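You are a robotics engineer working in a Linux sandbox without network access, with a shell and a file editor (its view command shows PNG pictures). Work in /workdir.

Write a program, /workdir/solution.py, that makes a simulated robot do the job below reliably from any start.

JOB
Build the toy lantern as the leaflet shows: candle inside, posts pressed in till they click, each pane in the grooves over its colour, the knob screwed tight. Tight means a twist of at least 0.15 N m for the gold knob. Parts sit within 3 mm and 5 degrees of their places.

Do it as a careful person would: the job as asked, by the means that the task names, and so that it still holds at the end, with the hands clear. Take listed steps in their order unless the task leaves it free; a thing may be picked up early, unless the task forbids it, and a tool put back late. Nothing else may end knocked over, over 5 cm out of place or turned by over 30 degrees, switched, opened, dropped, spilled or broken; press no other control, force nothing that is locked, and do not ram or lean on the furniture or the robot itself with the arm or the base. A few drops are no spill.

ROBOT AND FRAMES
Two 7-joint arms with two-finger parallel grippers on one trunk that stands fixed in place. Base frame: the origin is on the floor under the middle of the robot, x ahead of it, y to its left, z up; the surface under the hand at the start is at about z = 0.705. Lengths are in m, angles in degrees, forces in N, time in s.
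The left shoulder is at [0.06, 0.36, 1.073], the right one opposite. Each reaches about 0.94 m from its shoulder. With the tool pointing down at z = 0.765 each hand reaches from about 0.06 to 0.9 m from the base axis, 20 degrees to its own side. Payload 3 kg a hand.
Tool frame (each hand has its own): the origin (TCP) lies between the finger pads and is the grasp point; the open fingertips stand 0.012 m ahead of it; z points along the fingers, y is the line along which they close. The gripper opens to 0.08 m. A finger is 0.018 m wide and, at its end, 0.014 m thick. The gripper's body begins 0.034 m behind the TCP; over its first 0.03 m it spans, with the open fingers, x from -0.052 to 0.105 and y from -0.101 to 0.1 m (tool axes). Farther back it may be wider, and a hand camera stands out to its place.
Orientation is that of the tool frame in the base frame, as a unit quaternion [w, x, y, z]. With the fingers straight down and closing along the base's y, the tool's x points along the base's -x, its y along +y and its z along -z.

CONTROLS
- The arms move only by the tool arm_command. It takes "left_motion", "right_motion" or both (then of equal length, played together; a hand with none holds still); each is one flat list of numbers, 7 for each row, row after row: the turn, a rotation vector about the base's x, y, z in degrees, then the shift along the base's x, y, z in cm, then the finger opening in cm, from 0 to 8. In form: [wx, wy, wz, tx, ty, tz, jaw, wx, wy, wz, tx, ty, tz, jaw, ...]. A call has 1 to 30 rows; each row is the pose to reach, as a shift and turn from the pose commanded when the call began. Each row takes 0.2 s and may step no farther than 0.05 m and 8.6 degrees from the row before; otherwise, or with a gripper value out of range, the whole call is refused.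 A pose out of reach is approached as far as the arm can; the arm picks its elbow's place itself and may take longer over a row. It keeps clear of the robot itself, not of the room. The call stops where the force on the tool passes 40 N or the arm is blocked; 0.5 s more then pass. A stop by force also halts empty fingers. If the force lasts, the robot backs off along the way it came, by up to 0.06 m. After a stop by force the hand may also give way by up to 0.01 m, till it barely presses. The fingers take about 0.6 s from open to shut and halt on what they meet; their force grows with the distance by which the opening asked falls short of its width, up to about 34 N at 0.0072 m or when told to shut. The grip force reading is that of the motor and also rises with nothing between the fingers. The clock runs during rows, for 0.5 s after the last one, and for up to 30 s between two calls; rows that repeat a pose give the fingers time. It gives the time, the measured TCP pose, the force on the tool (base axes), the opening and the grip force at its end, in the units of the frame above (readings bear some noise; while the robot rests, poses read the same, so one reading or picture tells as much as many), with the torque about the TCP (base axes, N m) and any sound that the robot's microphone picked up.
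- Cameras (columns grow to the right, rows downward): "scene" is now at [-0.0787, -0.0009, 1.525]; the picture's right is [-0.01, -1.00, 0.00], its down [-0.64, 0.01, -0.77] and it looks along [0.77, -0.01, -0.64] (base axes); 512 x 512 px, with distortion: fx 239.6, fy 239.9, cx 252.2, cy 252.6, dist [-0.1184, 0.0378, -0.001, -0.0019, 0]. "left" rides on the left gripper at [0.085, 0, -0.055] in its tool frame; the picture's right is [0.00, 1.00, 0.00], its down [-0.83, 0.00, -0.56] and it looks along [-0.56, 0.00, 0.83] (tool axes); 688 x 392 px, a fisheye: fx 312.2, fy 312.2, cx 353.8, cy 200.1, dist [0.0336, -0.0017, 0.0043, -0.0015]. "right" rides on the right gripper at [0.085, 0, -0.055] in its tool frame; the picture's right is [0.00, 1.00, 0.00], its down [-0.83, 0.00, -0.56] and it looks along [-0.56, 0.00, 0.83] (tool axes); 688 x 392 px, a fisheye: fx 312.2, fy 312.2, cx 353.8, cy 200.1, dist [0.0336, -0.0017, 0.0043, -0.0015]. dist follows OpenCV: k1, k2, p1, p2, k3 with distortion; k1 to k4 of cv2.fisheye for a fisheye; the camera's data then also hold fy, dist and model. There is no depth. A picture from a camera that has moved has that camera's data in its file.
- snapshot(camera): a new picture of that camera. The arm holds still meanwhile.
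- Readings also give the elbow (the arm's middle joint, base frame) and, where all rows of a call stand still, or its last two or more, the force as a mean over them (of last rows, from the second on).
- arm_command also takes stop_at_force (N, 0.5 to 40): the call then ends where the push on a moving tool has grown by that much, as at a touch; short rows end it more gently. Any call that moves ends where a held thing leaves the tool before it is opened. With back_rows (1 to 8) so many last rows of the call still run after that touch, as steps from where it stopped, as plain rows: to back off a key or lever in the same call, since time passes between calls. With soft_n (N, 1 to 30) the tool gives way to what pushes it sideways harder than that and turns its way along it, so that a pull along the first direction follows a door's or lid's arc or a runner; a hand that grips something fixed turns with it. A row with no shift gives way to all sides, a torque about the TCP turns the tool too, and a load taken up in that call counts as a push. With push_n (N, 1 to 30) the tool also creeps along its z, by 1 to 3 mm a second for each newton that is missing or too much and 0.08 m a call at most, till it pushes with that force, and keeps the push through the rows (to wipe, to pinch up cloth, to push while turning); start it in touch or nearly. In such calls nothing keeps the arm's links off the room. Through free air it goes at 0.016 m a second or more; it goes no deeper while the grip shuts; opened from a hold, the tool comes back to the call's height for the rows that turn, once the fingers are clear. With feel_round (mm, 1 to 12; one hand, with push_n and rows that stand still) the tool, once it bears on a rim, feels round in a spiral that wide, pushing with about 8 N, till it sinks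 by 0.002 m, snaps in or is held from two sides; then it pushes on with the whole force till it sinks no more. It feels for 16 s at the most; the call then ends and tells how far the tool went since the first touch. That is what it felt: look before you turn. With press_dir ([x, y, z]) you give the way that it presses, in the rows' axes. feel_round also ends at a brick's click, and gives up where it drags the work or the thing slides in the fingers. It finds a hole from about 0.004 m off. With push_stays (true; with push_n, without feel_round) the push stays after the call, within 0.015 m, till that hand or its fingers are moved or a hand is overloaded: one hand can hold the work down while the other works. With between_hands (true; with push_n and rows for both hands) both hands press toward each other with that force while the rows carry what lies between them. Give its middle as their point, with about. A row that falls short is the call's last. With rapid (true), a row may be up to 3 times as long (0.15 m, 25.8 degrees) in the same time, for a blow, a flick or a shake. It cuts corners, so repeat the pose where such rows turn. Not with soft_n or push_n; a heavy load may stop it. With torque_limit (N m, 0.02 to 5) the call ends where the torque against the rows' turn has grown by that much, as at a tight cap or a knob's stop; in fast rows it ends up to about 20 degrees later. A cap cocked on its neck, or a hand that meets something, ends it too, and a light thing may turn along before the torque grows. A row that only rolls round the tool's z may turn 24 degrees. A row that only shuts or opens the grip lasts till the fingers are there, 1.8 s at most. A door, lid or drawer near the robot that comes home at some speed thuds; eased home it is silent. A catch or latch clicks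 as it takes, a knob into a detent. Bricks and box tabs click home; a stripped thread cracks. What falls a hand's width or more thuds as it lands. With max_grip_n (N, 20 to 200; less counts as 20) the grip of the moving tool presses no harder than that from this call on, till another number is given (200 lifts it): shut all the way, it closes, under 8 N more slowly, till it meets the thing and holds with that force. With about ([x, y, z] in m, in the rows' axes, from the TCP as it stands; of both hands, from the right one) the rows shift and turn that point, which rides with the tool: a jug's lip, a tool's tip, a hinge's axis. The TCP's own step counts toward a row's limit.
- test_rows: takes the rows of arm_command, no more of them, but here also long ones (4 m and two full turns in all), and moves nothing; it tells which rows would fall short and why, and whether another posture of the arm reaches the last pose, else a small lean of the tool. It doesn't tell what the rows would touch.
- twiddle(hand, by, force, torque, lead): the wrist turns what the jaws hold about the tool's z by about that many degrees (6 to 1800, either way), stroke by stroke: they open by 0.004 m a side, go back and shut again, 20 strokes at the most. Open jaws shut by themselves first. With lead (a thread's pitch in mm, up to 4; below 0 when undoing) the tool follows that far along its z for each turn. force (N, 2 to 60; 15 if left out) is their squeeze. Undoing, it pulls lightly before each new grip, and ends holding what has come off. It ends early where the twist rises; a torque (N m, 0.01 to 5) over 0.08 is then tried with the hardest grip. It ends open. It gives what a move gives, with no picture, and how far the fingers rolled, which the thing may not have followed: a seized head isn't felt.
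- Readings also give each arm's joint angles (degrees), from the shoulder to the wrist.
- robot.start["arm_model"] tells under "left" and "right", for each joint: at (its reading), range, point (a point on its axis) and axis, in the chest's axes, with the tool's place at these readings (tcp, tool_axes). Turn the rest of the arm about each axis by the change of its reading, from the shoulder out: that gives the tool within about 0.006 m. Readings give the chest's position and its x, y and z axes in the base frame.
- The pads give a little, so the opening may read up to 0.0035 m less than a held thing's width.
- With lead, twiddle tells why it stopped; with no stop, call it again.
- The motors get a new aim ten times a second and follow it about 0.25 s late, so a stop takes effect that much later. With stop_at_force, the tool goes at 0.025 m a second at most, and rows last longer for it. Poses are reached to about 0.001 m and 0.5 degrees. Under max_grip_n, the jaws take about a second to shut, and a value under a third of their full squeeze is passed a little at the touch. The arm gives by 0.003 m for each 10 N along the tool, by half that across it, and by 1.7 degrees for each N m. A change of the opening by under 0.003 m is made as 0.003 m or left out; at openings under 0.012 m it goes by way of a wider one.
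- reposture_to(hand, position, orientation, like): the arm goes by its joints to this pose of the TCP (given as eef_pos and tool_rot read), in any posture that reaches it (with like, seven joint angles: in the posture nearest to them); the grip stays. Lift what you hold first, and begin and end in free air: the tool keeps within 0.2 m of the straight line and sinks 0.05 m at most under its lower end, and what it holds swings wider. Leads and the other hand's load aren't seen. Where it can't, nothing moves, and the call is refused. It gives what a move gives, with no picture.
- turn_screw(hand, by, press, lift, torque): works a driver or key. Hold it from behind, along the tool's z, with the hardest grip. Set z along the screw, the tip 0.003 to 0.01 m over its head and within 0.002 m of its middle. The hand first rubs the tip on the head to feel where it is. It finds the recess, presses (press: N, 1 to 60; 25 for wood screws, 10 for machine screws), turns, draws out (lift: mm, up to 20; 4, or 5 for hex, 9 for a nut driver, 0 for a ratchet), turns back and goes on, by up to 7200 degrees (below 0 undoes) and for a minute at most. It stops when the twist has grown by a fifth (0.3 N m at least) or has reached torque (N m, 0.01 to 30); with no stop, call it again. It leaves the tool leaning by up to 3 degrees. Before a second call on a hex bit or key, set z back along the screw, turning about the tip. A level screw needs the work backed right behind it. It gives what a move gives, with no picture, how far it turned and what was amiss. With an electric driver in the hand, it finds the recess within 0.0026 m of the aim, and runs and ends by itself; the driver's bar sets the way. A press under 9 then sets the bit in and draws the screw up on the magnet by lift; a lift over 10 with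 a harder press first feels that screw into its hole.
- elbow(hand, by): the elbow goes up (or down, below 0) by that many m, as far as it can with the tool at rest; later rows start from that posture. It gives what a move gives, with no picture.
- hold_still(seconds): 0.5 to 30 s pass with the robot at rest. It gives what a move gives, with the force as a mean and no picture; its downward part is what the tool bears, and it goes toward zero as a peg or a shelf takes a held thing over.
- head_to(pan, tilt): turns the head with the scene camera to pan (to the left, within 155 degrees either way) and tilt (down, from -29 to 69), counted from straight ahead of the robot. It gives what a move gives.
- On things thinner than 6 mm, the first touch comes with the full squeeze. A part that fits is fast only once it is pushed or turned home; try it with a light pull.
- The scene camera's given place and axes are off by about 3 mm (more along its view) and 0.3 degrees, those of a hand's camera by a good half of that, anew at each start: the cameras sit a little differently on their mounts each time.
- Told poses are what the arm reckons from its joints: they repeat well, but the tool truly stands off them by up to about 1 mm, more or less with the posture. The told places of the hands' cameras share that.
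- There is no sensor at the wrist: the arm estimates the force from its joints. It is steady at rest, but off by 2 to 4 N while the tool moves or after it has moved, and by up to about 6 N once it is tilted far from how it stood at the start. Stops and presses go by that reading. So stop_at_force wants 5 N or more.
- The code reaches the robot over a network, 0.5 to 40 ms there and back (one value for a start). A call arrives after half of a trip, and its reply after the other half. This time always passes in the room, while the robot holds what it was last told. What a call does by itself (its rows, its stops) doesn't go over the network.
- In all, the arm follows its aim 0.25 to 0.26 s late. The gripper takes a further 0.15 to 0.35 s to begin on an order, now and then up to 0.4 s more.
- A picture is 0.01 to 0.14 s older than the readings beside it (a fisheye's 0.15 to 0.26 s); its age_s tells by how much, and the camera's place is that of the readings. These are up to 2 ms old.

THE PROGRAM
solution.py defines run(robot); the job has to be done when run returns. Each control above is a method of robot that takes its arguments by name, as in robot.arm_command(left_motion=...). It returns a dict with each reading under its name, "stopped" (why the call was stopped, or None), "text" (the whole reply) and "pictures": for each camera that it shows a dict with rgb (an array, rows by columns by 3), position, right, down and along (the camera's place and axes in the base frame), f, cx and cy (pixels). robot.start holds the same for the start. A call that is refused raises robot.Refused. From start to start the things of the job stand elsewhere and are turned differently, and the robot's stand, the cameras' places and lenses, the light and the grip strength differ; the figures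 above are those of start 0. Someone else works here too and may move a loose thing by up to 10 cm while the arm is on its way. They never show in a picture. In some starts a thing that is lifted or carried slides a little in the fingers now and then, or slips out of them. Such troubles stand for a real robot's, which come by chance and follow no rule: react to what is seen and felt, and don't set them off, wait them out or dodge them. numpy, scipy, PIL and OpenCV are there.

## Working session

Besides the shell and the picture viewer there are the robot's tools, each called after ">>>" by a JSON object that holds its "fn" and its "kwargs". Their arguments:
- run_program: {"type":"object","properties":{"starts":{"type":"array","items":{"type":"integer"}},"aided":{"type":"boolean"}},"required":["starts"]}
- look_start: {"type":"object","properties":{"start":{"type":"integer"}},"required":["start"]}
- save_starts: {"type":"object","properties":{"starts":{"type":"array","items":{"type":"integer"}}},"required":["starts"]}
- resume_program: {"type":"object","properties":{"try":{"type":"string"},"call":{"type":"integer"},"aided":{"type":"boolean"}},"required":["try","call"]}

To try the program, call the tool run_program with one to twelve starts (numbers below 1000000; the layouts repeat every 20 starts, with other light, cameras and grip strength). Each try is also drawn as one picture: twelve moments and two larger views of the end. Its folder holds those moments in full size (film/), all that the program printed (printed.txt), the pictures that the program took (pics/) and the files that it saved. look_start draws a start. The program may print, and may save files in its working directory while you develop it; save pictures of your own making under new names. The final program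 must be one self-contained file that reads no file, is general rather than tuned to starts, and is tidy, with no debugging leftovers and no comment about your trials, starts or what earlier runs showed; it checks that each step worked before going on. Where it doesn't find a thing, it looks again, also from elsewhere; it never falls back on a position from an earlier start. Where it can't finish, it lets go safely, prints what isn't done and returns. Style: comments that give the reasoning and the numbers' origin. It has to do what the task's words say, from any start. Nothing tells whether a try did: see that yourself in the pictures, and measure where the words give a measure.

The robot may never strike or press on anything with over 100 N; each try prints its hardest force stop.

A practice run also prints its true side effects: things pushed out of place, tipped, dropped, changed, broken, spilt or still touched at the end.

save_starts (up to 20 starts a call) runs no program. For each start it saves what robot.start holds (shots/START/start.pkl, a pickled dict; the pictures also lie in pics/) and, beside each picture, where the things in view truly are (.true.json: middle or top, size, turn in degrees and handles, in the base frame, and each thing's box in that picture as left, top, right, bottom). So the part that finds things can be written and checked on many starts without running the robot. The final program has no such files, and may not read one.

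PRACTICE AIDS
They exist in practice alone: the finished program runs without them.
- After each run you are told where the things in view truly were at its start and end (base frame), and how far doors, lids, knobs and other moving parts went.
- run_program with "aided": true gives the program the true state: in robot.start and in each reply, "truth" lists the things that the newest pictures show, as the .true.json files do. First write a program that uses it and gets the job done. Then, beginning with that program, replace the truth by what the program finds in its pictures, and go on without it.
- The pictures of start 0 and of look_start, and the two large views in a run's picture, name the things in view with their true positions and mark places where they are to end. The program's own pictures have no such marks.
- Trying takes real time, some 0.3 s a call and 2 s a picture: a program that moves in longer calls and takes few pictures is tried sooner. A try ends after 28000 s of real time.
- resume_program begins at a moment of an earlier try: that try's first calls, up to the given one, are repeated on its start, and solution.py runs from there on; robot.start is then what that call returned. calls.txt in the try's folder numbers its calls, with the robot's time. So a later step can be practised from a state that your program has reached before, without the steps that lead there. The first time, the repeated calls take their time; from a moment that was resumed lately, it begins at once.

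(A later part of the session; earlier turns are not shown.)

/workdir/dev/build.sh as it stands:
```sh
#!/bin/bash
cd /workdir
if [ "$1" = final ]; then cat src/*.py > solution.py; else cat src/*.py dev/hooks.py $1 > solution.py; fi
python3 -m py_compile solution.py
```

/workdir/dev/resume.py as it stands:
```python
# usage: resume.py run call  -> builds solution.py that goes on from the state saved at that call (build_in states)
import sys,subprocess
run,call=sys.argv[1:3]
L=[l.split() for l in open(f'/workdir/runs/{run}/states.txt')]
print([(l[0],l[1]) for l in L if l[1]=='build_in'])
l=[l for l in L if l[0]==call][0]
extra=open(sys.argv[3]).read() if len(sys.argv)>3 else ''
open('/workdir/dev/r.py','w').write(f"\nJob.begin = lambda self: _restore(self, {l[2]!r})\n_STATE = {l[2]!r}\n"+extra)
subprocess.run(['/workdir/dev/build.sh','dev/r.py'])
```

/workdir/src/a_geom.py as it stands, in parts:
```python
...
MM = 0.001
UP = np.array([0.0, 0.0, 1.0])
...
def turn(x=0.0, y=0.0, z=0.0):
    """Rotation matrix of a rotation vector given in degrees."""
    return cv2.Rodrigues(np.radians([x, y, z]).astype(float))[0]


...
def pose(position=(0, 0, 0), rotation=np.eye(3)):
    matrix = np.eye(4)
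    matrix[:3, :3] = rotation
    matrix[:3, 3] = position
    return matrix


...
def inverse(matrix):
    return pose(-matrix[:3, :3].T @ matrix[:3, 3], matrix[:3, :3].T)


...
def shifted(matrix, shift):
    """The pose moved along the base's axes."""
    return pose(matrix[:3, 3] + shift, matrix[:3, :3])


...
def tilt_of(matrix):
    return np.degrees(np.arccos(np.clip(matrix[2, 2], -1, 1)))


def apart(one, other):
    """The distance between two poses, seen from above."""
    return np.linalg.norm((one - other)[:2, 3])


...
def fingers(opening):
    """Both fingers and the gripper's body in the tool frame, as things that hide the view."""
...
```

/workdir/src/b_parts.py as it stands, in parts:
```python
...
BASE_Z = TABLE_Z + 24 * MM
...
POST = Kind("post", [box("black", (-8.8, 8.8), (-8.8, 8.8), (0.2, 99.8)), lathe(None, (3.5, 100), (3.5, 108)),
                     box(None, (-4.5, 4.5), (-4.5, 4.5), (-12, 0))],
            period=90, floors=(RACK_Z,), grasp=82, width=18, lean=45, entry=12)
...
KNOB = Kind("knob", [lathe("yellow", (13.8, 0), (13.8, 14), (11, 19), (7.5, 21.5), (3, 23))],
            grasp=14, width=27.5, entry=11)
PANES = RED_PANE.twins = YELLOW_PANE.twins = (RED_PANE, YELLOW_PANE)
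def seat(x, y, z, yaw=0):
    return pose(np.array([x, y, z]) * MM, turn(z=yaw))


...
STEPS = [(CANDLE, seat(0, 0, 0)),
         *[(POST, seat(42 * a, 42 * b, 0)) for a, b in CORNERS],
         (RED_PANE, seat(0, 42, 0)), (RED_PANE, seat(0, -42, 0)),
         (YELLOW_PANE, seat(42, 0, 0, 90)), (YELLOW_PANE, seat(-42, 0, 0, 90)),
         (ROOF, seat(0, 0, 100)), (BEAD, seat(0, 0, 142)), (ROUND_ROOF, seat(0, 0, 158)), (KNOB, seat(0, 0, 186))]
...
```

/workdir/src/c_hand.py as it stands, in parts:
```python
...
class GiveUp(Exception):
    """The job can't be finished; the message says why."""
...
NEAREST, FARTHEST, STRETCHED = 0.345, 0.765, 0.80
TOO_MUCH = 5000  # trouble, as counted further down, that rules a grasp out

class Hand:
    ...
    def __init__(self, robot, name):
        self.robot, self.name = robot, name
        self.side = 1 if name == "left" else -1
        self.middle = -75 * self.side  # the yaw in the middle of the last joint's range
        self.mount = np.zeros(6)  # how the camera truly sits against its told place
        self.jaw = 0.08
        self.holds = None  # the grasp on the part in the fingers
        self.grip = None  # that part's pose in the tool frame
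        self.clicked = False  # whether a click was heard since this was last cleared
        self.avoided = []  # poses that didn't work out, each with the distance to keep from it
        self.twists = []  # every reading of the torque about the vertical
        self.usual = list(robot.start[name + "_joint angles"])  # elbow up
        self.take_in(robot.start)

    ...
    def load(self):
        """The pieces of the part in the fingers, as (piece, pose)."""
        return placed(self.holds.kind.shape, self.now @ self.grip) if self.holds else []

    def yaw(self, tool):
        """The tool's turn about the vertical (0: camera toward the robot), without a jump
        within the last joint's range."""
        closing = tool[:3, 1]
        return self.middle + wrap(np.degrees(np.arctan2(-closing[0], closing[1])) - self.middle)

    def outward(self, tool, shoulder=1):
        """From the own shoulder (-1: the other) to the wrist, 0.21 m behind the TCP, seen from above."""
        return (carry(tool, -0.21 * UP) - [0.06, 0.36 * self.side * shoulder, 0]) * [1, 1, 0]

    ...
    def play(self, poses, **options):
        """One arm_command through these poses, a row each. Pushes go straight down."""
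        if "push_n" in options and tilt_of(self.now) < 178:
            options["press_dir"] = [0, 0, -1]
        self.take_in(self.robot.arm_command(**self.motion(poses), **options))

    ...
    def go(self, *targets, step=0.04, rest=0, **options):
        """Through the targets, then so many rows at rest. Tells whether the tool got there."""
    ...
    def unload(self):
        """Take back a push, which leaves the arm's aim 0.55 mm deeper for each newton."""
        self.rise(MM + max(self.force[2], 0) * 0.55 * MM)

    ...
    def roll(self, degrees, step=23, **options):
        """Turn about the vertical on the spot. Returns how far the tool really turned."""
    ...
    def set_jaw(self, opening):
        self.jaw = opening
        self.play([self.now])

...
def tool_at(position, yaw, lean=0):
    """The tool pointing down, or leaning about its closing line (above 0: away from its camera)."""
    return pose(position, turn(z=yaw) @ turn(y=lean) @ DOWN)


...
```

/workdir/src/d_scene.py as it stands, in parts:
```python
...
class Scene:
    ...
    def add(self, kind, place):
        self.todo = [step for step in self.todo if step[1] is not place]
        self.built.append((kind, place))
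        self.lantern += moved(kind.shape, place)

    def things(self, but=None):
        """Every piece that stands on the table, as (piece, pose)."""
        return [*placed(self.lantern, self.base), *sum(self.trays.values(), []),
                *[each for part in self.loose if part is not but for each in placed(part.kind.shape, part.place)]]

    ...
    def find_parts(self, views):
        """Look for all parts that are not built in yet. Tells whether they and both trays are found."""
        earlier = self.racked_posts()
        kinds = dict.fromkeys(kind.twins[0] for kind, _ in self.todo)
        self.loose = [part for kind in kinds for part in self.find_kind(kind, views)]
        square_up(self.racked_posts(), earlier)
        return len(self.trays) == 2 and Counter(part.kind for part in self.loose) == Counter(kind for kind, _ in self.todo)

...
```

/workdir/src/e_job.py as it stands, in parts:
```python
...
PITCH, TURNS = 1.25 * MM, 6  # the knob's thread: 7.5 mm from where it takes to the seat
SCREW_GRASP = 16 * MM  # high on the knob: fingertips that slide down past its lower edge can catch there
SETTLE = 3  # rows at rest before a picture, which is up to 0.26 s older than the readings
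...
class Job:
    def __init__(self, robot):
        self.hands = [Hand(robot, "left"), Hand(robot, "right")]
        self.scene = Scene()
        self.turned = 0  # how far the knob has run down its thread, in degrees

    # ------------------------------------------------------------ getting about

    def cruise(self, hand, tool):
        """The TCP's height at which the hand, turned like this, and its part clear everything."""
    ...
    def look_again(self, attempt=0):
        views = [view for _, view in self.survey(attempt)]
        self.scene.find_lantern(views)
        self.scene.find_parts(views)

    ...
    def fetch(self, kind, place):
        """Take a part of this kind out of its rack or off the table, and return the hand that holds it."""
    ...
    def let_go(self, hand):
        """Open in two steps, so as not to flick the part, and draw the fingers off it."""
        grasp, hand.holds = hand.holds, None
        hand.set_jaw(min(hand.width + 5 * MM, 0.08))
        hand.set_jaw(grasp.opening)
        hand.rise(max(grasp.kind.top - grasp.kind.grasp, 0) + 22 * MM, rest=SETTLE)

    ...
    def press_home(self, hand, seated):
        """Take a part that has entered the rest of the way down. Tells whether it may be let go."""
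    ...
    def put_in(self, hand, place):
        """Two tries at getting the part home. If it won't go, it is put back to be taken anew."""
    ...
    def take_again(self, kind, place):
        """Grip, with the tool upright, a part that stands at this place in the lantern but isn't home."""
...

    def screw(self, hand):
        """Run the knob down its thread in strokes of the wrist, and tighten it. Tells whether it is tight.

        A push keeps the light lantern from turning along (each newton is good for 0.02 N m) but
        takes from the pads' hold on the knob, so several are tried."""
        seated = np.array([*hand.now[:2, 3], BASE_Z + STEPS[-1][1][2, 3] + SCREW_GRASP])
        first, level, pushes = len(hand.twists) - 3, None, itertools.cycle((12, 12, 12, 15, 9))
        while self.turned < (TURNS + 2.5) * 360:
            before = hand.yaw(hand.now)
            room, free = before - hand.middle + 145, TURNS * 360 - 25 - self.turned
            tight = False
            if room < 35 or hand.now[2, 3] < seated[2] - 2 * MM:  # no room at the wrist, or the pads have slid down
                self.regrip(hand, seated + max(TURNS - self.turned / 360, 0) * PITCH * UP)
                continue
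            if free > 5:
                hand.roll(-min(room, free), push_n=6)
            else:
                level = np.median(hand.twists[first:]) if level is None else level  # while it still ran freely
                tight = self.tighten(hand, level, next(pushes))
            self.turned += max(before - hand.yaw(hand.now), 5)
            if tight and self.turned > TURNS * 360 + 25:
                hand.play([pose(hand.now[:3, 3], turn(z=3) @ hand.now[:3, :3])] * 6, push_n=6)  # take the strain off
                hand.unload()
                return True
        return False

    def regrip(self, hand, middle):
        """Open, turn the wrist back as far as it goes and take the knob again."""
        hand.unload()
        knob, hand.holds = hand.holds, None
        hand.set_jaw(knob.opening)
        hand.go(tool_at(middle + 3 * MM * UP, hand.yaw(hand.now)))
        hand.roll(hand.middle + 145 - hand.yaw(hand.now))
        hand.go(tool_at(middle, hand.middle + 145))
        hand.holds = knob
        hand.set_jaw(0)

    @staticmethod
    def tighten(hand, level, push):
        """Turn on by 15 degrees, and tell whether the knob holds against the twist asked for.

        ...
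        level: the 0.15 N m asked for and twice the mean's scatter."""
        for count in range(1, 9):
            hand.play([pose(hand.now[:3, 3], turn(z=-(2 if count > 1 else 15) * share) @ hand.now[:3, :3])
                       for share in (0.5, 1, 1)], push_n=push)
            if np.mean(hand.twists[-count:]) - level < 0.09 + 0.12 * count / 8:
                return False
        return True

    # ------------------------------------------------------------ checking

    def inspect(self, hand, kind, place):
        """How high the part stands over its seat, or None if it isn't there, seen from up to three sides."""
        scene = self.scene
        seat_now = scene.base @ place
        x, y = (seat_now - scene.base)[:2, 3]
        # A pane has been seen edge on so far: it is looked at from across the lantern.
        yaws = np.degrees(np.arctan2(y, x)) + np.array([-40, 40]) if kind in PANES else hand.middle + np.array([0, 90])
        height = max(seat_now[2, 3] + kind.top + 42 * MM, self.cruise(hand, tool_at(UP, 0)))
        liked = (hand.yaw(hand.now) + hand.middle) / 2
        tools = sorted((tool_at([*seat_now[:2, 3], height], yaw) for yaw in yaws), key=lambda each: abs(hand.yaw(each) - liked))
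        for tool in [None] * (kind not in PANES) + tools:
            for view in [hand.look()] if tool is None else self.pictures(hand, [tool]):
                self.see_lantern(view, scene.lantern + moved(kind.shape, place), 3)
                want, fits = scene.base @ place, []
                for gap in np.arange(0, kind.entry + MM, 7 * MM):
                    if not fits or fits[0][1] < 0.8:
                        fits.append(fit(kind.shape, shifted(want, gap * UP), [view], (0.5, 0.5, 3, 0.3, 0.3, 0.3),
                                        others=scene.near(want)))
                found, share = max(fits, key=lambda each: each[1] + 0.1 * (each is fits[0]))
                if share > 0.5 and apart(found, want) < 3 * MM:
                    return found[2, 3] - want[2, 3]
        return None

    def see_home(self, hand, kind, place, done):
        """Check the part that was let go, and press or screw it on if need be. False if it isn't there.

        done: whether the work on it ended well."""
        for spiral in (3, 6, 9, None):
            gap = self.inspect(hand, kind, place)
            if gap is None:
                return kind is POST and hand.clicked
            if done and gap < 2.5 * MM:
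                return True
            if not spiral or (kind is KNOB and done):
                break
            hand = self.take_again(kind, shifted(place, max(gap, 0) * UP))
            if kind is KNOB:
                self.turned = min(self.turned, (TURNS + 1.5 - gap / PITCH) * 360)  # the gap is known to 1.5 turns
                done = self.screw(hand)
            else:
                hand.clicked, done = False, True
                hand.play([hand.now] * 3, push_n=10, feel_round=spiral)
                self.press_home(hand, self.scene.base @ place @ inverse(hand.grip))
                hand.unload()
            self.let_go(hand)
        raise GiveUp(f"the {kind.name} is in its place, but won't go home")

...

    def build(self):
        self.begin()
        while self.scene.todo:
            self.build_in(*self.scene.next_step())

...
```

```bash
cd /workdir && cat src/b_parts.py; cat runs/040_start519/scan.txt | cut -c1-200 | awk 'NR%4==1'; tail -1 runs/040_start519/scan.txt
```

```text
# ---------------------------------------------------------------- the parts
# Sizes in mm, measured in calibrated close-up pictures. Each part's origin is the middle of the
# face that it stands on (the base's: of its top face), with z up.

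TRAY_Z = TABLE_Z + 5 * MM
BASE_Z = TABLE_Z + 24 * MM
RACK_Z = TABLE_Z + 21 * MM
CORNERS = [(-1, -1), (1, -1), (1, 1), (-1, 1)]


class Kind:
    """A kind of part and how it is handled. Lengths are given in mm.

    period: the turn about z after which it looks the same (0: round); floors: heights that it may
    stand at; grasp: the TCP's height over its origin; width: between the shut fingers; lean: how far
    the tool can lean against it without touching it elsewhere; entry: its height over its seat at
    which it meets its hole, groove or rod; short: how far over its seat it is let go."""

    def __init__(self, name, shape, period=0, floors=(TABLE_Z, TRAY_Z), grasp=0, width=0, lean=60, entry=0, short=0):
        self.name, self.shape, self.period, self.floors, self.lean = name, shape, period, floors, lean
        self.grasp, self.width, self.entry, self.short = grasp * MM, width * MM, entry * MM, short * MM
        self.points = np.concatenate([piece.points for piece in shape])
        self.top = self.points[:, 2].max()
        self.middle = pose(shape[0].points[:, 2].max() / 2 * UP)
        self.twins = (self,)  # the kinds of the same shape

    def cloud(self):
        """Points throughout its first piece."""
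        piece = self.shape[0]
        points = np.random.default_rng(0).uniform(piece.points.min(axis=0), piece.points.max(axis=0), (1000, 3))
        return points[piece.distance(points) < 0]


BASE = Kind("base", [piece for s in (-1, 1) for piece in (box("red", (-30, 30), (s * 31, s * 53), (0, 0.01)),
                                                          box("yellow", (s * 31, s * 53), (-30, 30), (0, 0.01)))]
            + [box(None, (-60, 60), (-60, 60), (-24, -3)), lathe(None, (22.5, 0), (22.5, 6))],
            period=180, floors=(BASE_Z,))
CANDLE = Kind("candle", [lathe("white", (18, 0), (18, 28.5), (16.7, 29.7)),
                         lathe("yellow", (2.5, 30), (4.6, 35), (0.5, 48))], grasp=22, width=35.5, entry=6)
POST = Kind("post", [box("black", (-8.8, 8.8), (-8.8, 8.8), (0.2, 99.8)), lathe(None, (3.5, 100), (3.5, 108)),
                     box(None, (-4.5, 4.5), (-4.5, 4.5), (-12, 0))],
            period=90, floors=(RACK_Z,), grasp=82, width=18, lean=45, entry=12)
RED_PANE, YELLOW_PANE = (Kind(colour + " pane", [box("pane", (-36.5, 36.5), (-2, 2), (0, 98))], period=180,
                              floors=(TRAY_Z,), grasp=80, width=4, lean=30, entry=100)
                         for colour in ("red", "yellow"))
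ROOF = Kind("square roof", [Piece("red", [(a * r, b * r, z) for a, b in CORNERS for r, z in ((62, 0), (62, 10), (15, 30))]),
                            lathe("red", (15, 30), (15, 42)), lathe(None, (4, 42), (4, 97))],
            period=90, grasp=70, width=8, lean=30, entry=8)
# The rod's tip would meet the gripper before the bead is home: it slides the last 8 mm by itself.
BEAD = Kind("bead", [lathe("green", (12, 0), (14, 2), (14, 14), (12, 16))], grasp=16, width=27, entry=55, short=8)
ROUND_ROOF = Kind("round roof", [lathe("red", (38, 3), (12, 18)), lathe("red", (12, 18), (12, 28))],
                  grasp=32, width=23, lean=45, entry=39)
KNOB = Kind("knob", [lathe("yellow", (13.8, 0), (13.8, 14), (11, 19), (7.5, 21.5), (3, 23))],
            grasp=14, width=27.5, entry=11)
PANES = RED_PANE.twins = YELLOW_PANE.twins = (RED_PANE, YELLOW_PANE)


def seat(x, y, z, yaw=0):
    return pose(np.array([x, y, z]) * MM, turn(z=yaw))


# The leaflet's steps in its order, each with the part's place on the base. The base's red fields
# lie at its y = 42 and -42 mm, the yellow ones at its x.
STEPS = [(CANDLE, seat(0, 0, 0)),
         *[(POST, seat(42 * a, 42 * b, 0)) for a, b in CORNERS],
         (RED_PANE, seat(0, 42, 0)), (RED_PANE, seat(0, -42, 0)),
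         (YELLOW_PANE, seat(42, 0, 0, 90)), (YELLOW_PANE, seat(-42, 0, 0, 90)),
         (ROOF, seat(0, 0, 100)), (BEAD, seat(0, 0, 142)), (ROUND_ROOF, seat(0, 0, 158)), (KNOB, seat(0, 0, 186))]


def tray(middle):
    """The rim of a tray (300 x 270 mm, 17 mm high) round this middle."""
    x, y = middle
    return [box(None, (x + s * 130, x + s * 135), (y - 150, y + 150), (0, 17)) for s in (-1, 1)] + \
           [box(None, (x - 135, x + 135), (y + s * 145, y + s * 150), (0, 17)) for s in (-1, 1)]


# Each tray with its rack, from the middle of the row of parts that stands in it.
POST_TRAY = tray((-60, 0)) + [box(None, (-20, 20), (-118, 118), (0, 20))]
PANE_TRAY = tray((0, -80)) + [box(None, (x - 8, x + 8), (-32, 32), (0, 23)) for x in (-90, -30, 30, 90)]
# The leaflet, 420 mm wide, leans back on its stand by 28 degrees; from the middle of its lower edge.
LEAFLET = [Piece("white", [(x + 0.53 * z, y, z) for x in (0, 2) for y in (-210, 210) for z in (0, 265)])]


def moved(shape, place):
    """The shape's pieces, set at this pose."""
    return [Piece(piece.colour, carry(place, piece.points) / MM) for piece in shape]


def placed(shape, place):
    return [(piece, place) for piece in shape]
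["a", 217.9, 0.12, 26.9, 25.0, [-5.0, -2.0, 11.0], [715.8, -70.9, 931.3], 154.0, -83.0, [0.716, -0.071, 0.878]]
["a", 210.0, 0.16, 26.9, 24.5, [-6.7, -1.5, 12.7], [716.2, -70.6, 930.7], 147.0, -83.0, [0.716, -0.071, 0.878]]
["a", 202.1, 0.03, 26.9, 25.2, [-6.2, -1.1, 11.7], [716.3, -70.5, 930.6], 139.0, -83.0, [0.716, -0.071, 0.878]]
["a", 194.1, 0.18, 26.9, 24.2, [-5.1, -2.1, 12.9], [716.3, -70.6, 930.5], 132.0, -83.0, [0.716, -0.071, 0.878]]
["a", 186.1, 0.22, 26.9, 25.0, [-2.2, -1.5, 12.5], [716.2, -70.6, 930.6], 127.0, -83.0, [0.716, -0.071, 0.878]]
["a", 178.5, 0.32, 26.9, 25.1, [-2.6, 0.3, 11.5], [716.6, -70.7, 930.6], 123.0, -83.0, [0.716, -0.071, 0.878]]
["a", 170.6, 0.25, 27.1, 24.7, [-2.0, -1.4, 12.2], [717.3, -71.0, 930.4], 119.0, -83.0, [0.716, -0.071, 0.878]]
["a", 161.9, 0.17, 27.4, 24.8, [2.2, -4.4, 12.8], [717.3, -71.3, 930.4], 118.0, -84.0, [0.716, -0.071, 0.878]]
["a", 154.3, 0.33, 27.1, 25.0, [0.8, -1.6, 10.9], [717.1, -71.6, 930.4], 118.0, -84.0, [0.716, -0.071, 0.878]]
["a", 146.3, 0.3, 26.9, 25.7, [-4.9, -5.9, 13.2], [717.0, -71.7, 930.4], 117.0, -84.0, [0.715, -0.071, 0.878]]
["a", 137.9, 0.12, 26.9, 24.7, [-3.3, -3.7, 10.1], [716.7, -71.7, 930.3], 116.0, -85.0, [0.715, -0.07, 0.878]]
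["a", 130.5, 0.27, 26.9, 25.2, [-4.1, -2.8, 10.7], [716.4, -71.7, 930.4], 115.0, -86.0, [0.714, -0.069, 0.878]]
["a", 122.4, 0.39, 27.1, 24.8, [-5.3, -4.5, 12.4], [716.3, -70.9, 930.6], 113.0, -88.0, [0.714, -0.067, 0.878]]
["a", 114.4, 0.3, 27.4, 25.3, [-4.5, -1.5, 12.6], [715.4, -69.6, 930.5], 112.0, -89.0, [0.714, -0.067, 0.878]]
["a", 106.4, 0.21, 27.4, 24.4, [-1.8, 2.3, 11.6], [715.5, -68.3, 930.2], 109.0, -91.0, [0.715, -0.065, 0.878]]
["a", 98.4, 0.25, 26.9, 24.9, [-3.2, 1.8, 10.5], [715.4, -68.5, 930.3], 108.0, -91.0, [0.715, -0.065, 0.878]]
["a", 90.8, 0.38, 26.9, 24.6, [-3.0, 2.5, 11.4], [716.0, -67.6, 930.2], 107.0, -93.0, [0.716, -0.065, 0.878]]
["a", 82.7, 0.23, 27.1, 25.0, [0.5, 2.8, 12.1], [716.4, -68.5, 930.3], 105.0, -94.0, [0.717, -0.066, 0.878]]
["tw", 49.3, 0.05, 42.2, 0.1, [-1.2, -0.7, -0.7], [716.0, -71.4, 929.1], 84.0, -115.0, [0.719, -0.068, 0.878]]
```

```bash
cd /workdir && cp -r src old/src_039 && grep -n "see_home\|< screw\|> screw" dev/*.py | cut -c1-160; grep -n "def apart" -A4 src/a_geom.py; grep -n "def alike" -A6 src/a_geom.py; cat dev/brief.py; python3 - <<'E'
import re
s=open('/workdir/src/e_job.py').read()
a=s.index('    def screw(self, hand):'); b=s.index('    # ------------------------------------------------------------ checking')
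s=s[:a]+'''    def screw(self, hand):
        """Run the knob down its thread in strokes of the wrist, and tighten it. Tells whether it is tight."""
        seated = np.array([*hand.now[:2, 3], BASE_Z + STEPS[-1][1][2, 3] + SCREW_GRASP])
        hand.twists.clear()  # their zero drifts with the arm's posture
        while (free := TURNS * 360 - 25 - self.turned) > 5:
            if hand.stroke() < 35:
                self.regrip(hand, seated)
            self.turned += max(-hand.roll(-min(hand.stroke(), free), push_n=6), 5)
        while len(hand.twists) < 30:  # too few to tell that zero
            self.regrip(hand, seated)
        tight = self.tighten(hand, seated, np.median(hand.twists), next(self.pushes))
        hand.play([pose(hand.now[:3, 3], turn(z=3) @ hand.now[:3, :3])] * 6, push_n=6)  # take the strain off
        hand.unload()
        return tight

    def regrip(self, hand, seated):
        """Open, turn the wrist back as far as it goes and take the knob again."""
        middle = seated + max(TURNS - self.turned / 360, 0) * PITCH * UP
        hand.unload()
        knob, hand.holds = hand.holds, None
        hand.set_jaw(knob.opening)
        hand.go(tool_at(middle + 3 * MM * UP, hand.yaw(hand.now)))
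        hand.roll(hand.middle + SWING - hand.yaw(hand.now))
        hand.go(tool_at(middle, hand.middle + SWING))
        hand.holds = knob
        hand.set_jaw(0)

    def tighten(self, hand, seated, zero, push):
        """Turn on in steps of 15 degrees till the knob resists, then of 2. Tells whether it held against TIGHT.

        Each move shifts the twist's reading by chance, by some 0.085 N m, so the mean of eight or more
        must pass TIGHT by twice its own scatter. After 30 small steps the pads or the lantern are only
        slipping, which would walk the knob out of the fingers."""
        twists = []
        while self.turned < (TURNS + 2.5) * 360 and len(twists) < 30:
            if hand.now[2, 3] < seated[2] - 2 * MM or (hand.stroke() < 80 and not twists):  # the pads have slid down
                if twists:
                    break
                self.regrip(hand, seated)
            step = 2 if twists else 15
            hand.play([pose(hand.now[:3, 3], turn(z=-step * share) @ hand.now[:3, :3]) for share in (0.5, 1, 1)], push_n=push)
            self.turned += step
            twists.append(hand.twists[-1] - zero)
            if np.mean(twists) < 0.6 * TIGHT:  # it still runs freely
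                twists = []
            if self.turned > TURNS * 360 + 35 and \\
                    any(np.mean(twists[-n:]) > TIGHT + 2 * 0.085 / n ** 0.5 for n in range(8, len(twists) + 1)):
                return True
        return False

'''+s[b:]
a=s.index('    def see_home(self'); b=s.index('    def build(self):')
s=s[:a]+'''    def trace(self, hand, kind, place):
        """How high the part that the hand let go or lost stands over its seat, or None if it is elsewhere."""
        scene = self.scene
        near = apart(hand.now, scene.base @ place) < 30 * MM  # else it can't have dropped into its place
        gap = self.inspect(hand, kind, place) if near else None
        if gap is None:
            print(f"The {kind.name} is not seen in its place: looking for it.")
            self.look_again()
            if near and scene.lacks(kind):  # it may be the lantern that has shifted
                gap = self.inspect(hand, kind, place)
        return gap

    def work_on(self, hand, place, gap, spiral):
        """Press or screw on a part that was taken again so high over its seat. Tells whether that ended well."""
        if hand.holds.kind is KNOB:
            self.turned = min(self.turned, (TURNS + 1.5 - gap / PITCH) * 360)  # the gap is known to 1.5 turns
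            return self.screw(hand)
        hand.clicked = False
        hand.play([hand.now] * 3, push_n=10, feel_round=spiral)
        self.press_home(hand, self.scene.base @ place @ inverse(hand.grip))
        hand.unload()
        return True

    def build_in(self, kind, place):
        """Fetch a part of this kind, put it into its place and work on it, till it is seen to sit there."""
        gap, spirals = None, [3, 6, 9, 9]
        for _ in range(9):
            try:
                if gap is None:
                    hand = self.fetch(kind, place)
                    if not self.put_in(hand, place):
                        continue
                    # A leaning hand can't screw: it lets go, and the knob is taken again.
                    done = kind is not KNOB or (tilt_of(hand.now) > 178 and self.screw(hand))
                else:
                    hand = self.take_again(kind, shifted(place, max(gap, 0) * UP))
                    done = self.work_on(hand, place, gap, spirals.pop(0))
                self.let_go(hand)
            except Slipped as slip:
                print(f"The {kind.name} slipped out of the fingers.")
                hand, done = slip.args[0], kind not in (POST, KNOB)
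                hand.clicked = False
                hand.set_jaw(min(kind.width + 18 * MM, 0.08))
            gap = self.trace(hand, kind, place)
            if gap is not None and done and gap < 2.5 * MM:
                self.scene.add(kind, place)
                return
            if gap is not None and (not spirals or (kind is KNOB and done)):
                break
        if gap is None:
            raise GiveUp(f"the {kind.name} doesn't stay in the fingers or won't go into its place")
        raise GiveUp(f"the {kind.name} is in its place, but " + ("won't go home" if done else "doesn't prove tight"))

'''+s[b:]
s=s.replace('''        for tool in [None] * (kind not in PANES) + tools:
''','''        for tool in [None] * bool(kind not in PANES and apart(hand.now, seat_now) < 30 * MM) + tools:
''')
s=s.replace('''                    return found[2, 3] - want[2, 3]
        return None
''','''                    return found[2, 3] - want[2, 3]
        return 0.0 if kind is POST and hand.clicked else None  # the click tells enough
''')
s=s.replace('''        self.turned = 0  # how far the knob has run down its thread, in degrees
''','''        self.turned = 0  # how far the knob has run down its thread, in degrees
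        # A push keeps the light lantern from turning along with the knob (each newton is good for
        # 0.02 N m) but takes from the pads' hold on it, so each try at tightening has another.
        self.pushes = itertools.cycle((12, 9.5, 14))
''')
s=s.replace('''SCREW_GRASP = 16''','''TIGHT = 0.15  # N m, as the job asks
SCREW_GRASP = 16''')
open('/workdir/src/e_job.py','w').write(s)

s=open('/workdir/src/c_hand.py').read()
s=s.replace('''TOO_MUCH = 5000''','''SWING = 145  # degrees that the last joint is turned to either side of its middle; its stops lie 15 farther
TOO_MUCH = 5000''')
s=s.replace('''    def outward(self, tool, shoulder=1):''','''    def stroke(self):
        """How many degrees the tool can still turn clockwise, seen from above."""
        return self.yaw(self.now) - self.middle + SWING

    def outward(self, tool, shoulder=1):''')
s=s.replace("# every reading of the torque about the vertical","# the readings of the torque about the vertical")
open('/workdir/src/c_hand.py','w').write(s)

s=open('/workdir/src/d_scene.py').read()
s=s.replace('''    def things(self, but=None):''','''    def lacks(self, kind):
        """Whether fewer loose parts of this kind are known than are still needed."""
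        return sum(part.kind is kind for part in self.loose) < sum(each is kind for each, _ in self.todo)

    def things(self, but=None):''')
s=s.replace("return len(self.trays) == 2 and Counter(part.kind for part in self.loose) == Counter(kind for kind, _ in self.todo)","return len(self.trays) == 2 and not any(self.lacks(kind) for kind, _ in self.todo)")
open('/workdir/src/d_scene.py','w').write(s)
E
grep -n "Counter" src/*.py; python3 - <<'E'
import pickle,glob
d=pickle.load(open(glob.glob('/workdir/shots/*/start.pkl')[0],'rb'))
print([ (j['range']) for j in d['arm_model']['left']['joints']] if 'joints' in d['arm_model']['left'] else d['arm_model']['left'].keys())
E
```

```text
dev/t30.py:6:    if '< screw' not in s: continue
dev/t30.py:7:    a,b=s.split('< screw',1)
dev/t30.py:8:    a=a[a.rindex('> screw'):]
dev/t31.py:6:    if '< screw' not in s: continue
dev/t31.py:7:    a=s.split('< screw',1)[0]
dev/t33.py:6:    if '> screw' not in s: continue
dev/t33.py:7:    a=s[:s.index('> screw')]; a=s[a.rindex('> enter'):]
dev/t33.py:8:    a=a.split('< screw',1)[0].split('> see_home')[0] if '> take_again' not in a.split('> screw')[0] else a.split('< screw',1)[0]
dev/t34.py:6:    if '> screw' not in s: continue
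dev/t34.py:7:    i=s.index('> screw'); pat=r'c(\d+) t\d+ (\w) \[(.*?)\] F (.*?) Tz (\S+) w (\S+)'
dev/t34.py:8:    b=re.findall(pat,s[i:].split('< screw')[0])[:50]; who=b[0][1]
dev/t35.py:5:    if '> screw' not in s: continue
dev/t35.py:6:    i=s.index('> screw'); pat=r'c(\d+) t\d+ (\w) \[(.*?)\] F (.*?) Tz (\S+) w (\S+)'
dev/t35.py:7:    t=s[i:].split('< screw')[0]; t=t[:t.rindex('> regrip')] if t.count('> regrip')<8 else '> regrip'.join(t.split('> regrip')[:8])
dev/x2.py:3:    try: print(job.see_home(h, KNOB, STEPS[-1][1], True))
64:def apart(one, other):
65-    """The distance between two poses, seen from above."""
66-    return np.linalg.norm((one - other)[:2, 3])
67-
68-
69:def alike(one, other, distance, degrees=np.inf):
70-    change = inverse(one) @ other
71-    return np.linalg.norm(change[:3, 3]) < distance and np.linalg.norm(turn_of(change[:3, :3])) < degrees
72-
73-
74-def wrap(angle, period=360.0):
75-    return (angle + period / 2) % period - period / 2
# one line per step: grip truth, fits, stops
import sys,re
for run in [a for a in sys.argv[1:] if a!='-q']:
    print('==',run)
    steps=open(f'/workdir/runs/{run}/log.txt').read().split('> build_in ')[1:]
    for s in steps:
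        name=s.split('\n')[0].strip()
        T=re.findall(r'T\[(.*?)\] tilt (\d+)',s)
        seq=[]
        for t,k in T:
            v=[int(x) for x in t.split(',')]
            if not seq or max(abs(a-b) for a,b in zip(v,seq[-1][0]))>1 or abs(int(k)-seq[-1][1])>1: seq.append((v,int(k)))
        ev=[l[2:].strip()[:24].replace('inspect ','') for l in s.split('\n') if l.startswith('<') and (' False' in l or 'inspect' in l or 'holds_fast' in l)]
        if 'first touch' in s: ev.append('FEEL')
        if '> survey' in s: ev.append('SURVEY')
        if '> put_back' in s: ev.append('PUTBACK')
        if re.search(r'w 0\.\d',s): ev.append('SLIP')
        if 'out of reach' in s: ev.append('REACH')
        ev+=re.findall(r"heard: [^']*",s)
        ref=re.findall(r'refine .* (\d\.\d\d)\n',s)
        ev=[e for e in ev if e!='heard: snap']
        if '-q' in sys.argv and len(seq)<=2 and len(ev)==1 and re.match(r'-?[01]\.',ev[0]) and min(map(float,ref))>.6: continue
        print(f'{name:12s}',' '.join(ref),'|',' '.join(f'{v}{k}'.replace(' ','') for v,k in seq)[:110],'|',', '.join(ev)[:150])
src/a_geom.py:4:from collections import Counter
dict_keys(['at', 'range', 'point', 'axis', 'slides', 'tcp', 'tool_axes'])
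```

```bash
cd /workdir && python3 - <<'E'
import pickle,glob
d=pickle.load(open(glob.glob('/workdir/shots/*/start.pkl')[0],'rb'))
print(d['arm_model']['left']['range'], d['arm_model']['right']['range'])
E
sed -i '/^from collections import Counter$/d' src/a_geom.py; head -16 src/a_geom.py; awk '{print $1,$2}' runs/039_start519/states.txt | tail -5; python3 dev/resume.py 039_start519 $(awk '$2=="build_in"{c=$1} END{print c}' runs/039_start519/states.txt)
```

```text
[[-164.0, 164.0], [-99.0, 99.0], [-164.0, 164.0], [6.0, 174.0], [-164.0, 164.0], [-33.0, 179.0], [-209.0, 119.0]] [[-164.0, 164.0], [-99.0, 99.0], [-164.0, 164.0], [6.0, 174.0], [-164.0, 164.0], [-33.0, 179.0], [-209.0, 119.0]]
import contextlib
import functools
import itertools

import cv2
import numpy as np
from scipy.spatial import ConvexHull
from scipy.spatial.transform import Rotation

MM = 0.001
UP = np.array([0.0, 0.0, 1.0])
DOWN = np.diag([-1.0, 1.0, -1.0])  # the tool's axes with the fingers down, closing along y
TABLE_Z = 0.705
WOOD = (0.13, 0.36)  # log ratios red/green and green/blue of table and trays, against the gripper's grey
CAMERA_IN_TOOL = np.array([0.085, 0.0, -0.055])

365 enter
373 build_in
392 aim
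398 enter
415 screw
[('46', 'build_in'), ('73', 'build_in'), ('100', 'build_in'), ('127', 'build_in'), ('156', 'build_in'), ('181', 'build_in'), ('209', 'build_in'), ('236', 'build_in'), ('263', 'build_in'), ('290', 'build_in'), ('315', 'build_in'), ('344', 'build_in'), ('373', 'build_in')]
```

```bash
cd /workdir && sed -i 's/SWING = 145  # degrees that the last joint is turned to either side of its middle; its stops lie 15 farther/SWING = 145  # degrees that the tool is turned to either side of its middle yaw; the last joint allows 164/' src/c_hand.py && python3 dev/resume.py 039_start519 373 >/dev/null; grep -n "^373\|^ *373" runs/039_start519/calls.txt | head
```

```text
373:373 534.7 s snapshot
```

>>> {"fn": "resume_program", "kwargs": {"try": "039_start519", "call": 373, "aided": true}}

```text
start 519: the program ran to its end; ended at 728 s after 141 calls; force stops 0; side effects: none; picture: runs/041_start519/film.png
truly, at the start (base frame, m): lantern base middle [0.716, -0.075, 0.72], turned 7.0 degrees; toy candle middle [0.588, -0.059, 0.729], turned 53.0 degrees; red picture pane middle [0.733, -0.251, 0.759], turned -91.0 degrees; yellow picture pane middle [0.673, -0.25, 0.759], turned -91.0 degrees; yellow picture pane middle [0.553, -0.248, 0.759], turned -91.0 degrees; red picture pane middle [0.613, -0.249, 0.759], turned -91.0 degrees; square lantern roof middle [0.584, -0.39, 0.758], turned -91.0 degrees; green lantern bead middle [0.625, 0.319, 0.718], turned -31.0 degrees; round lantern roof middle [0.72, -0.385, 0.724], turned -91.0 degrees; lantern post middle [0.705, 0.33, 0.774], turned -90.0 degrees; lantern post middle [0.705, 0.27, 0.774], turned -90.0 degrees; lantern post middle [0.705, 0.21, 0.774], turned -90.0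 degrees; lantern post middle [0.705, 0.15, 0.774], turned -90.0 degrees; gold knob middle [0.528, 0.176, 0.721], turned 91.0 degrees; tray of lantern panes middle [0.641, -0.329, 0.716], turned -91.0 degrees; tray of lantern posts middle [0.645, 0.24, 0.715], turned -90.0 degrees
truly, at the end (base frame, m): lantern base middle [0.715, -0.072, 0.72], turned 7.0 degrees; red picture pane middle [0.72, -0.113, 0.778], turned -173.0 degrees; yellow picture pane middle [0.673, -0.077, 0.778], turned -82.0 degrees; square lantern roof middle [0.714, -0.071, 0.878], turned -82.0 degrees; green lantern bead middle [0.715, -0.072, 0.879], turned -23.0 degrees; round lantern roof middle [0.715, -0.072, 0.901], turned -89.0 degrees; lantern post middle [0.679, -0.119, 0.777], turned 8.0 degrees; lantern post middle [0.668, -0.035, 0.777], turned -82.0 degrees; lantern post middle [0.762, -0.108, 0.777], turned -83.0 degrees; gold knob middle [0.714, -0.071, 0.926], turned 120.0 degrees; tray of lantern panes middle [0.641, -0.329, 0.716], turned -91.0 degrees; tray of lantern posts middle [0.645, 0.24, 0.715], turned -90.0 degrees
truly, parts that move: middle birch drawer slides from 0 (shut) to 304 (open) mm: 0 at the start, 0 to 0 on the way, 0 at the end; left birch drawer slides from 0 (shut) to 304 (open) mm: 0 at the start, 0 to 0 on the way, 0 at the end; top grey drawer slides from 0 (shut) to 296 (open) mm: 0 at the start, 0 to 0 on the way, 0 at the end
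The lantern is built and its knob is tight.
```

```bash
cd /workdir && tail -42 runs/041_start519/log.txt | cut -c1-120; python3 dev/t33.py 041_
```

```text
    c107 t686 r [714.9 -71.6 932.6 0.0 0.1 -42.6] F 0.4 -1.3 -0.1 Tz -0.01 w 26.6   T[0, 0, 5] tilt 0 E 127 J 28 38 -6 8
    c108 t688 r [715.0 -71.6 933.6 0.0 0.1 -42.6] F -0.8 -2.0 0.4 Tz 0.0 w 45.6    E 127 J 28 38 -6 84 4 58 64
    c109 t688 r [714.9 -71.6 933.5 0.0 0.1 -42.6] F -0.6 -2.1 0.4 Tz 0.01 w 45.6    E 127 J 28 38 -6 84 4 58 64
    c110 t690 r [715.7 -71.9 933.3 -0.2 -0.1 117.6] F -1.5 -0.3 -0.7 Tz 0.09 w 45.6    E 127 J 7 40 22 84 -16 60 -85
    c111 t692 r [715.2 -71.6 934.4 0.0 0.0 -139.5] F -3.0 -1.9 -1.0 Tz 0.08 w 45.6    E 125 J -5 45 39 83 -30 63 -181
    c112 t693 r [715.4 -71.7 930.7 0.0 0.0 -140.4] F -1.7 -1.6 -0.5 Tz 0.2 w 45.6    E 125 J -5 45 38 83 -30 62 -180
    c113 t694 r [715.4 -71.6 930.7 -0.1 -0.0 -140.4] F -1.6 -1.7 -1.0 Tz 0.22 w 26.9   T[-1, 1, 4] tilt 0 E 125 J -5 45 
    c114 t696 r [715.8 -71.6 930.6 0.1 -0.3 -155.4] F -5.0 -2.5 14.6 Tz 0.11 w 26.9   T[-1, 0, 4] tilt 0 E 125 J -3 44 3
    c115 t697 r [716.3 -71.8 930.6 0.0 -0.5 -170.2] F -3.5 -3.3 11.9 Tz 0.23 w 26.9   T[-1, 0, 5] tilt 0 E 126 J -2 43 3
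    c116 t698 r [716.4 -71.8 930.6 0.0 -0.5 -172.1] F -3.6 -3.5 11.1 Tz 0.33 w 26.9   T[-1, 0, 5] tilt 0 E 126 J -1 43 3
    c117 t699 r [716.6 -71.8 930.6 -0.1 -0.5 -174.0] F -3.5 -3.5 12.2 Tz 0.31 w 26.9   T[-2, 0, 5] tilt 0 E 126 J -1 43 
    c118 t700 r [716.7 -71.8 930.6 0.0 -0.7 -176.2] F -2.2 -1.8 11.9 Tz 0.32 w 26.9   T[-2, 0, 5] tilt 0 E 126 J -1 43 3
    c119 t701 r [717.0 -71.6 930.3 0.1 -0.5 -177.8] F -3.1 -1.8 12.5 Tz 0.3 w 26.9   T[-2, 0, 4] tilt 0 E 126 J -1 43 32
    c120 t702 r [717.1 -71.4 930.3 -0.0 -0.5 179.9] F -1.4 -2.3 11.3 Tz 0.42 w 26.9   T[-2, 1, 4] tilt 0 E 126 J 0 43 32
    c121 t704 r [717.1 -71.5 930.3 -0.0 -0.6 178.1] F -3.4 -1.7 11.5 Tz 0.4 w 26.9   T[-2, 1, 4] tilt 0 E 126 J 0 42 31 
    c122 t705 r [717.2 -71.6 930.3 0.1 -0.5 175.9] F -1.2 -1.1 11.8 Tz 0.39 w 26.9   T[-2, 1, 4] tilt 0 E 126 J 0 42 31 
    c123 t706 r [717.2 -71.7 930.3 0.1 -0.3 174.0] F -4.2 -2.6 13.5 Tz 0.36 w 26.9   T[-2, 1, 4] tilt 0 E 126 J 0 42 31 
    c124 t707 r [717.1 -71.8 930.3 0.1 -0.2 172.2] F 0.5 -2.7 11.9 Tz 0.25 w 26.9   T[-2, 0, 4] tilt 0 E 126 J 1 42 30 8
    c125 t708 r [717.1 -71.9 930.3 0.1 -0.5 170.4] F -1.1 -1.8 11.4 Tz 0.3 w 27.1   T[-2, 0, 4] tilt 0 E 126 J 1 42 30 8
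    c126 t709 r [717.1 -71.9 930.3 -0.1 -0.6 168.1] F -4.7 -1.1 14.0 Tz 0.31 w 27.1   T[-2, 1, 4] tilt 0 E 126 J 1 42 30
    c127 t710 r [717.2 -72.0 930.3 0.1 -0.4 165.9] F -3.6 -0.7 12.0 Tz 0.32 w 27.4   T[-2, 1, 4] tilt 0 E 126 J 1 42 29 
    c128 t711 r [716.9 -72.0 930.3 -0.2 -0.3 163.8] F -3.9 -1.0 13.2 Tz 0.15 w 27.4   T[-2, 1, 4] tilt 0 E 126 J 2 42 29
    c129 t712 r [716.9 -72.1 930.3 -0.1 -0.5 161.9] F -0.8 -1.9 12.4 Tz 0.14 w 27.4   T[-2, 0, 4] tilt 0 E 126 J 2 42 29
    c130 t714 r [716.9 -72.2 930.5 0.0 -0.6 159.8] F -1.5 -2.8 12.1 Tz 0.27 w 27.1   T[-2, 0, 4] tilt 0 E 126 J 2 41 28 
    c131 t715 r [716.6 -71.6 930.6 0.1 -0.2 162.2] F -1.7 -2.0 7.0 Tz -0.06 w 27.1   T[-3, 0, 5] tilt 0 E 126 J 2 42 29 
    c132 t716 r [715.7 -71.8 930.6 0.1 -0.1 162.3] F -1.4 -2.1 1.0 Tz 0.0 w 27.1   T[-2, 0, 4] tilt 0 E 126 J 2 42 29 84
< screw True 
< work_on True 
> let_go right
    c133 t717 r [715.9 -71.5 932.1 -0.1 -0.2 162.6] F -3.0 -1.1 1.6 Tz 0.01 w 32.2    E 126 J 2 42 29 84 -22 60 -127
    c134 t718 r [715.9 -71.5 932.1 -0.1 -0.2 162.6] F -3.0 -1.4 1.6 Tz 0.01 w 45.1    E 126 J 2 42 29 84 -22 60 -127
    c135 t720 r [715.9 -71.9 962.6 -0.1 -0.2 162.6] F -1.7 -1.9 0.4 Tz -0.08 w 45.1    E 127 J 2 40 30 82 -21 64 -128
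> trace right knob 
> inspect right knob 
   fit see_lantern [9] [712.8 -71.1 728.9 -0.0 -0.1 8.1] d [-2.3 0.6 -0.1 -0.0 -0.1 -0.2] 0.81
   fit inspect [9] [712.5 -71.0 915.2 -0.1 -0.1 8.1] d [-0.1 0.1 0.3 -0.0 0.0 -0.0] 0.80
< inspect 0.3 
< trace 0.3 
> clear_away
    c138 t722 l [459.7 420.6 1019.7 0.2 14.9 0.0] F -0.5 0.7 -0.1 Tz -0.05 w 45.4    E 128 J -104 54 108 134 -44 89 31
    c140 t725 r [593.1 -238.8 994.1 -7.3 0.5 84.8] F -1.3 0.5 2.8 Tz -0.01 w 45.1    E 138 J -4 6 19 122 -11 54 -63
    c141 t728 r [460.2 -419.6 1019.7 0.4 15.2 -0.2] F -1.1 -0.4 1.4 Tz -0.08 w 45.1    E 140 J -16 -12 8 138 0 69 -8
041_start519 r cw 0.09 ccw 0.05 other 0.06 final 2169 n 17 T end 0.17 (n 8) base turned 0 w 27.1 2160:0.23 2164:0.30 2168:0.16
[(2146, np.float64(0.02), 1), (2158, np.float64(0.19), 2), (2161, np.float64(0.25), 4), (2164, np.float64(0.31), 2), (2167, np.float64(0.17), 8)]
```

```bash
cd /workdir && echo "TIGHT = 0.27" > dev/x5.py && python3 dev/resume.py 039_start519 373 dev/x5.py >/dev/null; tail -3 solution.py | cut -c1-80
```

```text
Job.begin = lambda self: _restore(self, 'gASVFAYAAAAAAAB9lCiMBGJhc2WUjBZudW1weS5
_STATE = 'gASVFAYAAAAAAAB9lCiMBGJhc2WUjBZudW1weS5fY29yZS5tdWx0aWFycmF5lIwMX3JlY2
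TIGHT = 0.27
```

>>> {"fn": "resume_program", "kwargs": {"try": "039_start519", "call": 373, "aided": true}}

```text
start 519: the program ran to its end; ended at 999 s after 380 calls; force stops 0; side effects: none; picture: runs/042_start519/film.png
truly, at the start (base frame, m): lantern base middle [0.716, -0.075, 0.72], turned 7.0 degrees; toy candle middle [0.588, -0.059, 0.729], turned 53.0 degrees; red picture pane middle [0.733, -0.251, 0.759], turned -91.0 degrees; yellow picture pane middle [0.673, -0.25, 0.759], turned -91.0 degrees; yellow picture pane middle [0.553, -0.248, 0.759], turned -91.0 degrees; red picture pane middle [0.613, -0.249, 0.759], turned -91.0 degrees; square lantern roof middle [0.584, -0.39, 0.758], turned -91.0 degrees; green lantern bead middle [0.625, 0.319, 0.718], turned -31.0 degrees; round lantern roof middle [0.72, -0.385, 0.724], turned -91.0 degrees; lantern post middle [0.705, 0.33, 0.774], turned -90.0 degrees; lantern post middle [0.705, 0.27, 0.774], turned -90.0 degrees; lantern post middle [0.705, 0.21, 0.774], turned -90.0 degrees; lantern post middle [0.705, 0.15, 0.774], turned -90.0 degrees; gold knob middle [0.528, 0.176, 0.721], turned 91.0 degrees; tray of lantern panes middle [0.641, -0.329, 0.716], turned -91.0 degrees; tray of lantern posts middle [0.645, 0.24, 0.715], turned -90.0 degrees
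truly, at the end (base frame, m): lantern base middle [0.703, -0.056, 0.72], turned -14.0 degrees; red picture pane middle [0.693, -0.097, 0.778], turned 166.0 degrees; yellow picture pane middle [0.662, -0.046, 0.778], turned -104.0 degrees; square lantern roof middle [0.704, -0.056, 0.878], turned -104.0 degrees; green lantern bead middle [0.704, -0.057, 0.879], turned -47.0 degrees; round lantern roof middle [0.704, -0.057, 0.901], turned -114.0 degrees; lantern post middle [0.652, -0.086, 0.777], turned -14.0 degrees; lantern post middle [0.673, -0.005, 0.777], turned -104.0 degrees; lantern post middle [0.733, -0.107, 0.777], turned -104.0 degrees; gold knob middle [0.704, -0.056, 0.926], turned 89.0 degrees; tray of lantern panes middle [0.641, -0.329, 0.716], turned -91.0 degrees; tray of lantern posts middle [0.645, 0.24, 0.715], turned -90.0 degrees
truly, parts that move: left birch drawer slides from 0 (shut) to 304 (open) mm: 0 at the start, 0 to 0 on the way, 0 at the end; top grey drawer slides from 0 (shut) to 296 (open) mm: 0 at the start, 0 to 0 on the way, 0 at the end; middle grey drawer slides from 0 (shut) to 296 (open) mm: 0 at the start, 0 to 0 on the way, 0 at the end
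Not finished: the knob is in its place, but doesn't prove tight. Not built in: knob.
```

```bash
cd /workdir; grep -v "^    c" runs/042_start519/log.txt | cut -c1-120 | sed -n '/> take_again/,$p' | head -120; python3 dev/t33.py 042_ | head -1
```

```text
> take_again knob 
   fit see_lantern [8] [715.7 -70.4 728.0 0.0 -0.0 8.4] d [-0.4 0.8 -1.0 0.0 -0.0 0.6] 0.92
> grip right knob
< grip True 
> work_on right   
> screw right
> regrip right 
> regrip right 
> regrip right 
> regrip right 
> regrip right 
> regrip right 
> regrip right 
> regrip right 
< screw False 
< work_on False 
> let_go right
> trace right knob 
> inspect right knob 
   fit see_lantern [9] [712.7 -65.2 729.2 -0.1 -0.0 1.7] d [-2.3 5.6 0.2 -0.1 -0.0 -6.7] 0.85
   fit inspect [9] [712.4 -64.6 916.0 -0.2 -0.1 1.7] d [-0.1 0.1 0.8 -0.0 -0.0 0.0] 0.81
< inspect 0.8 
< trace 0.8 
> take_again knob 
   fit see_lantern [10] [713.4 -64.7 728.7 -0.0 0.1 1.6] d [0.7 0.4 -0.3 -0.0 0.1 -0.0] 0.85
> grip right knob
< grip True 
> work_on right   
> screw right
> regrip right 
> regrip right 
> regrip right 
> regrip right 
> regrip right 
> regrip right 
< screw False 
< work_on False 
> let_go right
> trace right knob 
> inspect right knob 
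   fit see_lantern [11] [707.3 -61.2 728.5 -0.1 -0.1 -2.8] d [-6.0 3.7 -0.5 -0.1 -0.1 -4.5] 0.80
   fit inspect [11] [707.0 -61.0 914.9 -0.1 -0.1 -2.8] d [-0.1 0.0 0.3 -0.0 -0.0 -0.0] 0.77
   fit inspect [11] [707.1 -61.1 915.1 -0.1 -0.1 -2.8] d [0.0 -0.1 -6.4 -0.0 0.0 -0.0] 0.80
< inspect 0.3 
< trace 0.3 
> take_again knob 
   fit see_lantern [12] [708.6 -60.7 728.7 0.0 0.1 -2.9] d [1.3 0.5 -0.3 0.0 0.1 -0.0] 0.82
> grip right knob
< grip True 
> work_on right   
> screw right
> regrip right 
> regrip right 
> regrip right 
> regrip right 
> regrip right 
> regrip right 
< screw False 
< work_on False 
> let_go right
> trace right knob 
> inspect right knob 
   fit see_lantern [13] [704.3 -58.3 728.4 -0.0 -0.1 -8.2] d [-4.4 2.2 -0.6 -0.0 -0.1 -5.3] 0.77
   fit inspect [13] [703.9 -58.1 914.6 -0.0 -0.1 -8.2] d [-0.2 0.0 0.2 -0.0 -0.0 -0.0] 0.79
   fit inspect [13] [704.0 -58.2 914.8 -0.0 -0.1 -8.2] d [-0.0 -0.0 -6.6 -0.0 -0.0 -0.0] 0.79
< inspect 0.2 
< trace 0.2 
> take_again knob 
   fit see_lantern [14] [705.4 -58.1 728.6 0.0 0.1 -8.3] d [1.1 0.3 -0.4 -0.0 0.1 -0.2] 0.86
> grip right knob
< grip True 
> work_on right   
> screw right
> regrip right 
> regrip right 
> regrip right 
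> regrip right 
> regrip right 
> regrip right 
< screw False 
< work_on False 
> let_go right
> trace right knob 
> inspect right knob 
   fit see_lantern [15] [702.4 -55.3 728.7 -0.1 -0.1 -13.9] d [-3.4 2.3 -0.3 -0.0 -0.1 -5.6] 0.83
   fit inspect [15] [702.3 -55.1 915.3 -0.1 -0.1 -13.9] d [0.1 0.1 0.7 -0.0 -0.0 0.0] 0.68
   fit inspect [15] [702.4 -55.2 915.6 -0.1 -0.1 -13.9] d [0.2 -0.0 -6.0 -0.0 0.0 0.0] 0.70
< inspect 0.7 
< trace 0.7 
> clear_away
042_start519 r cw 0.09 ccw 0.07 other 0.08 final 2172 n 33 T end 0.15 (n 26) base turned -7 w 27.1 2160:0.14 2168:0.16
```

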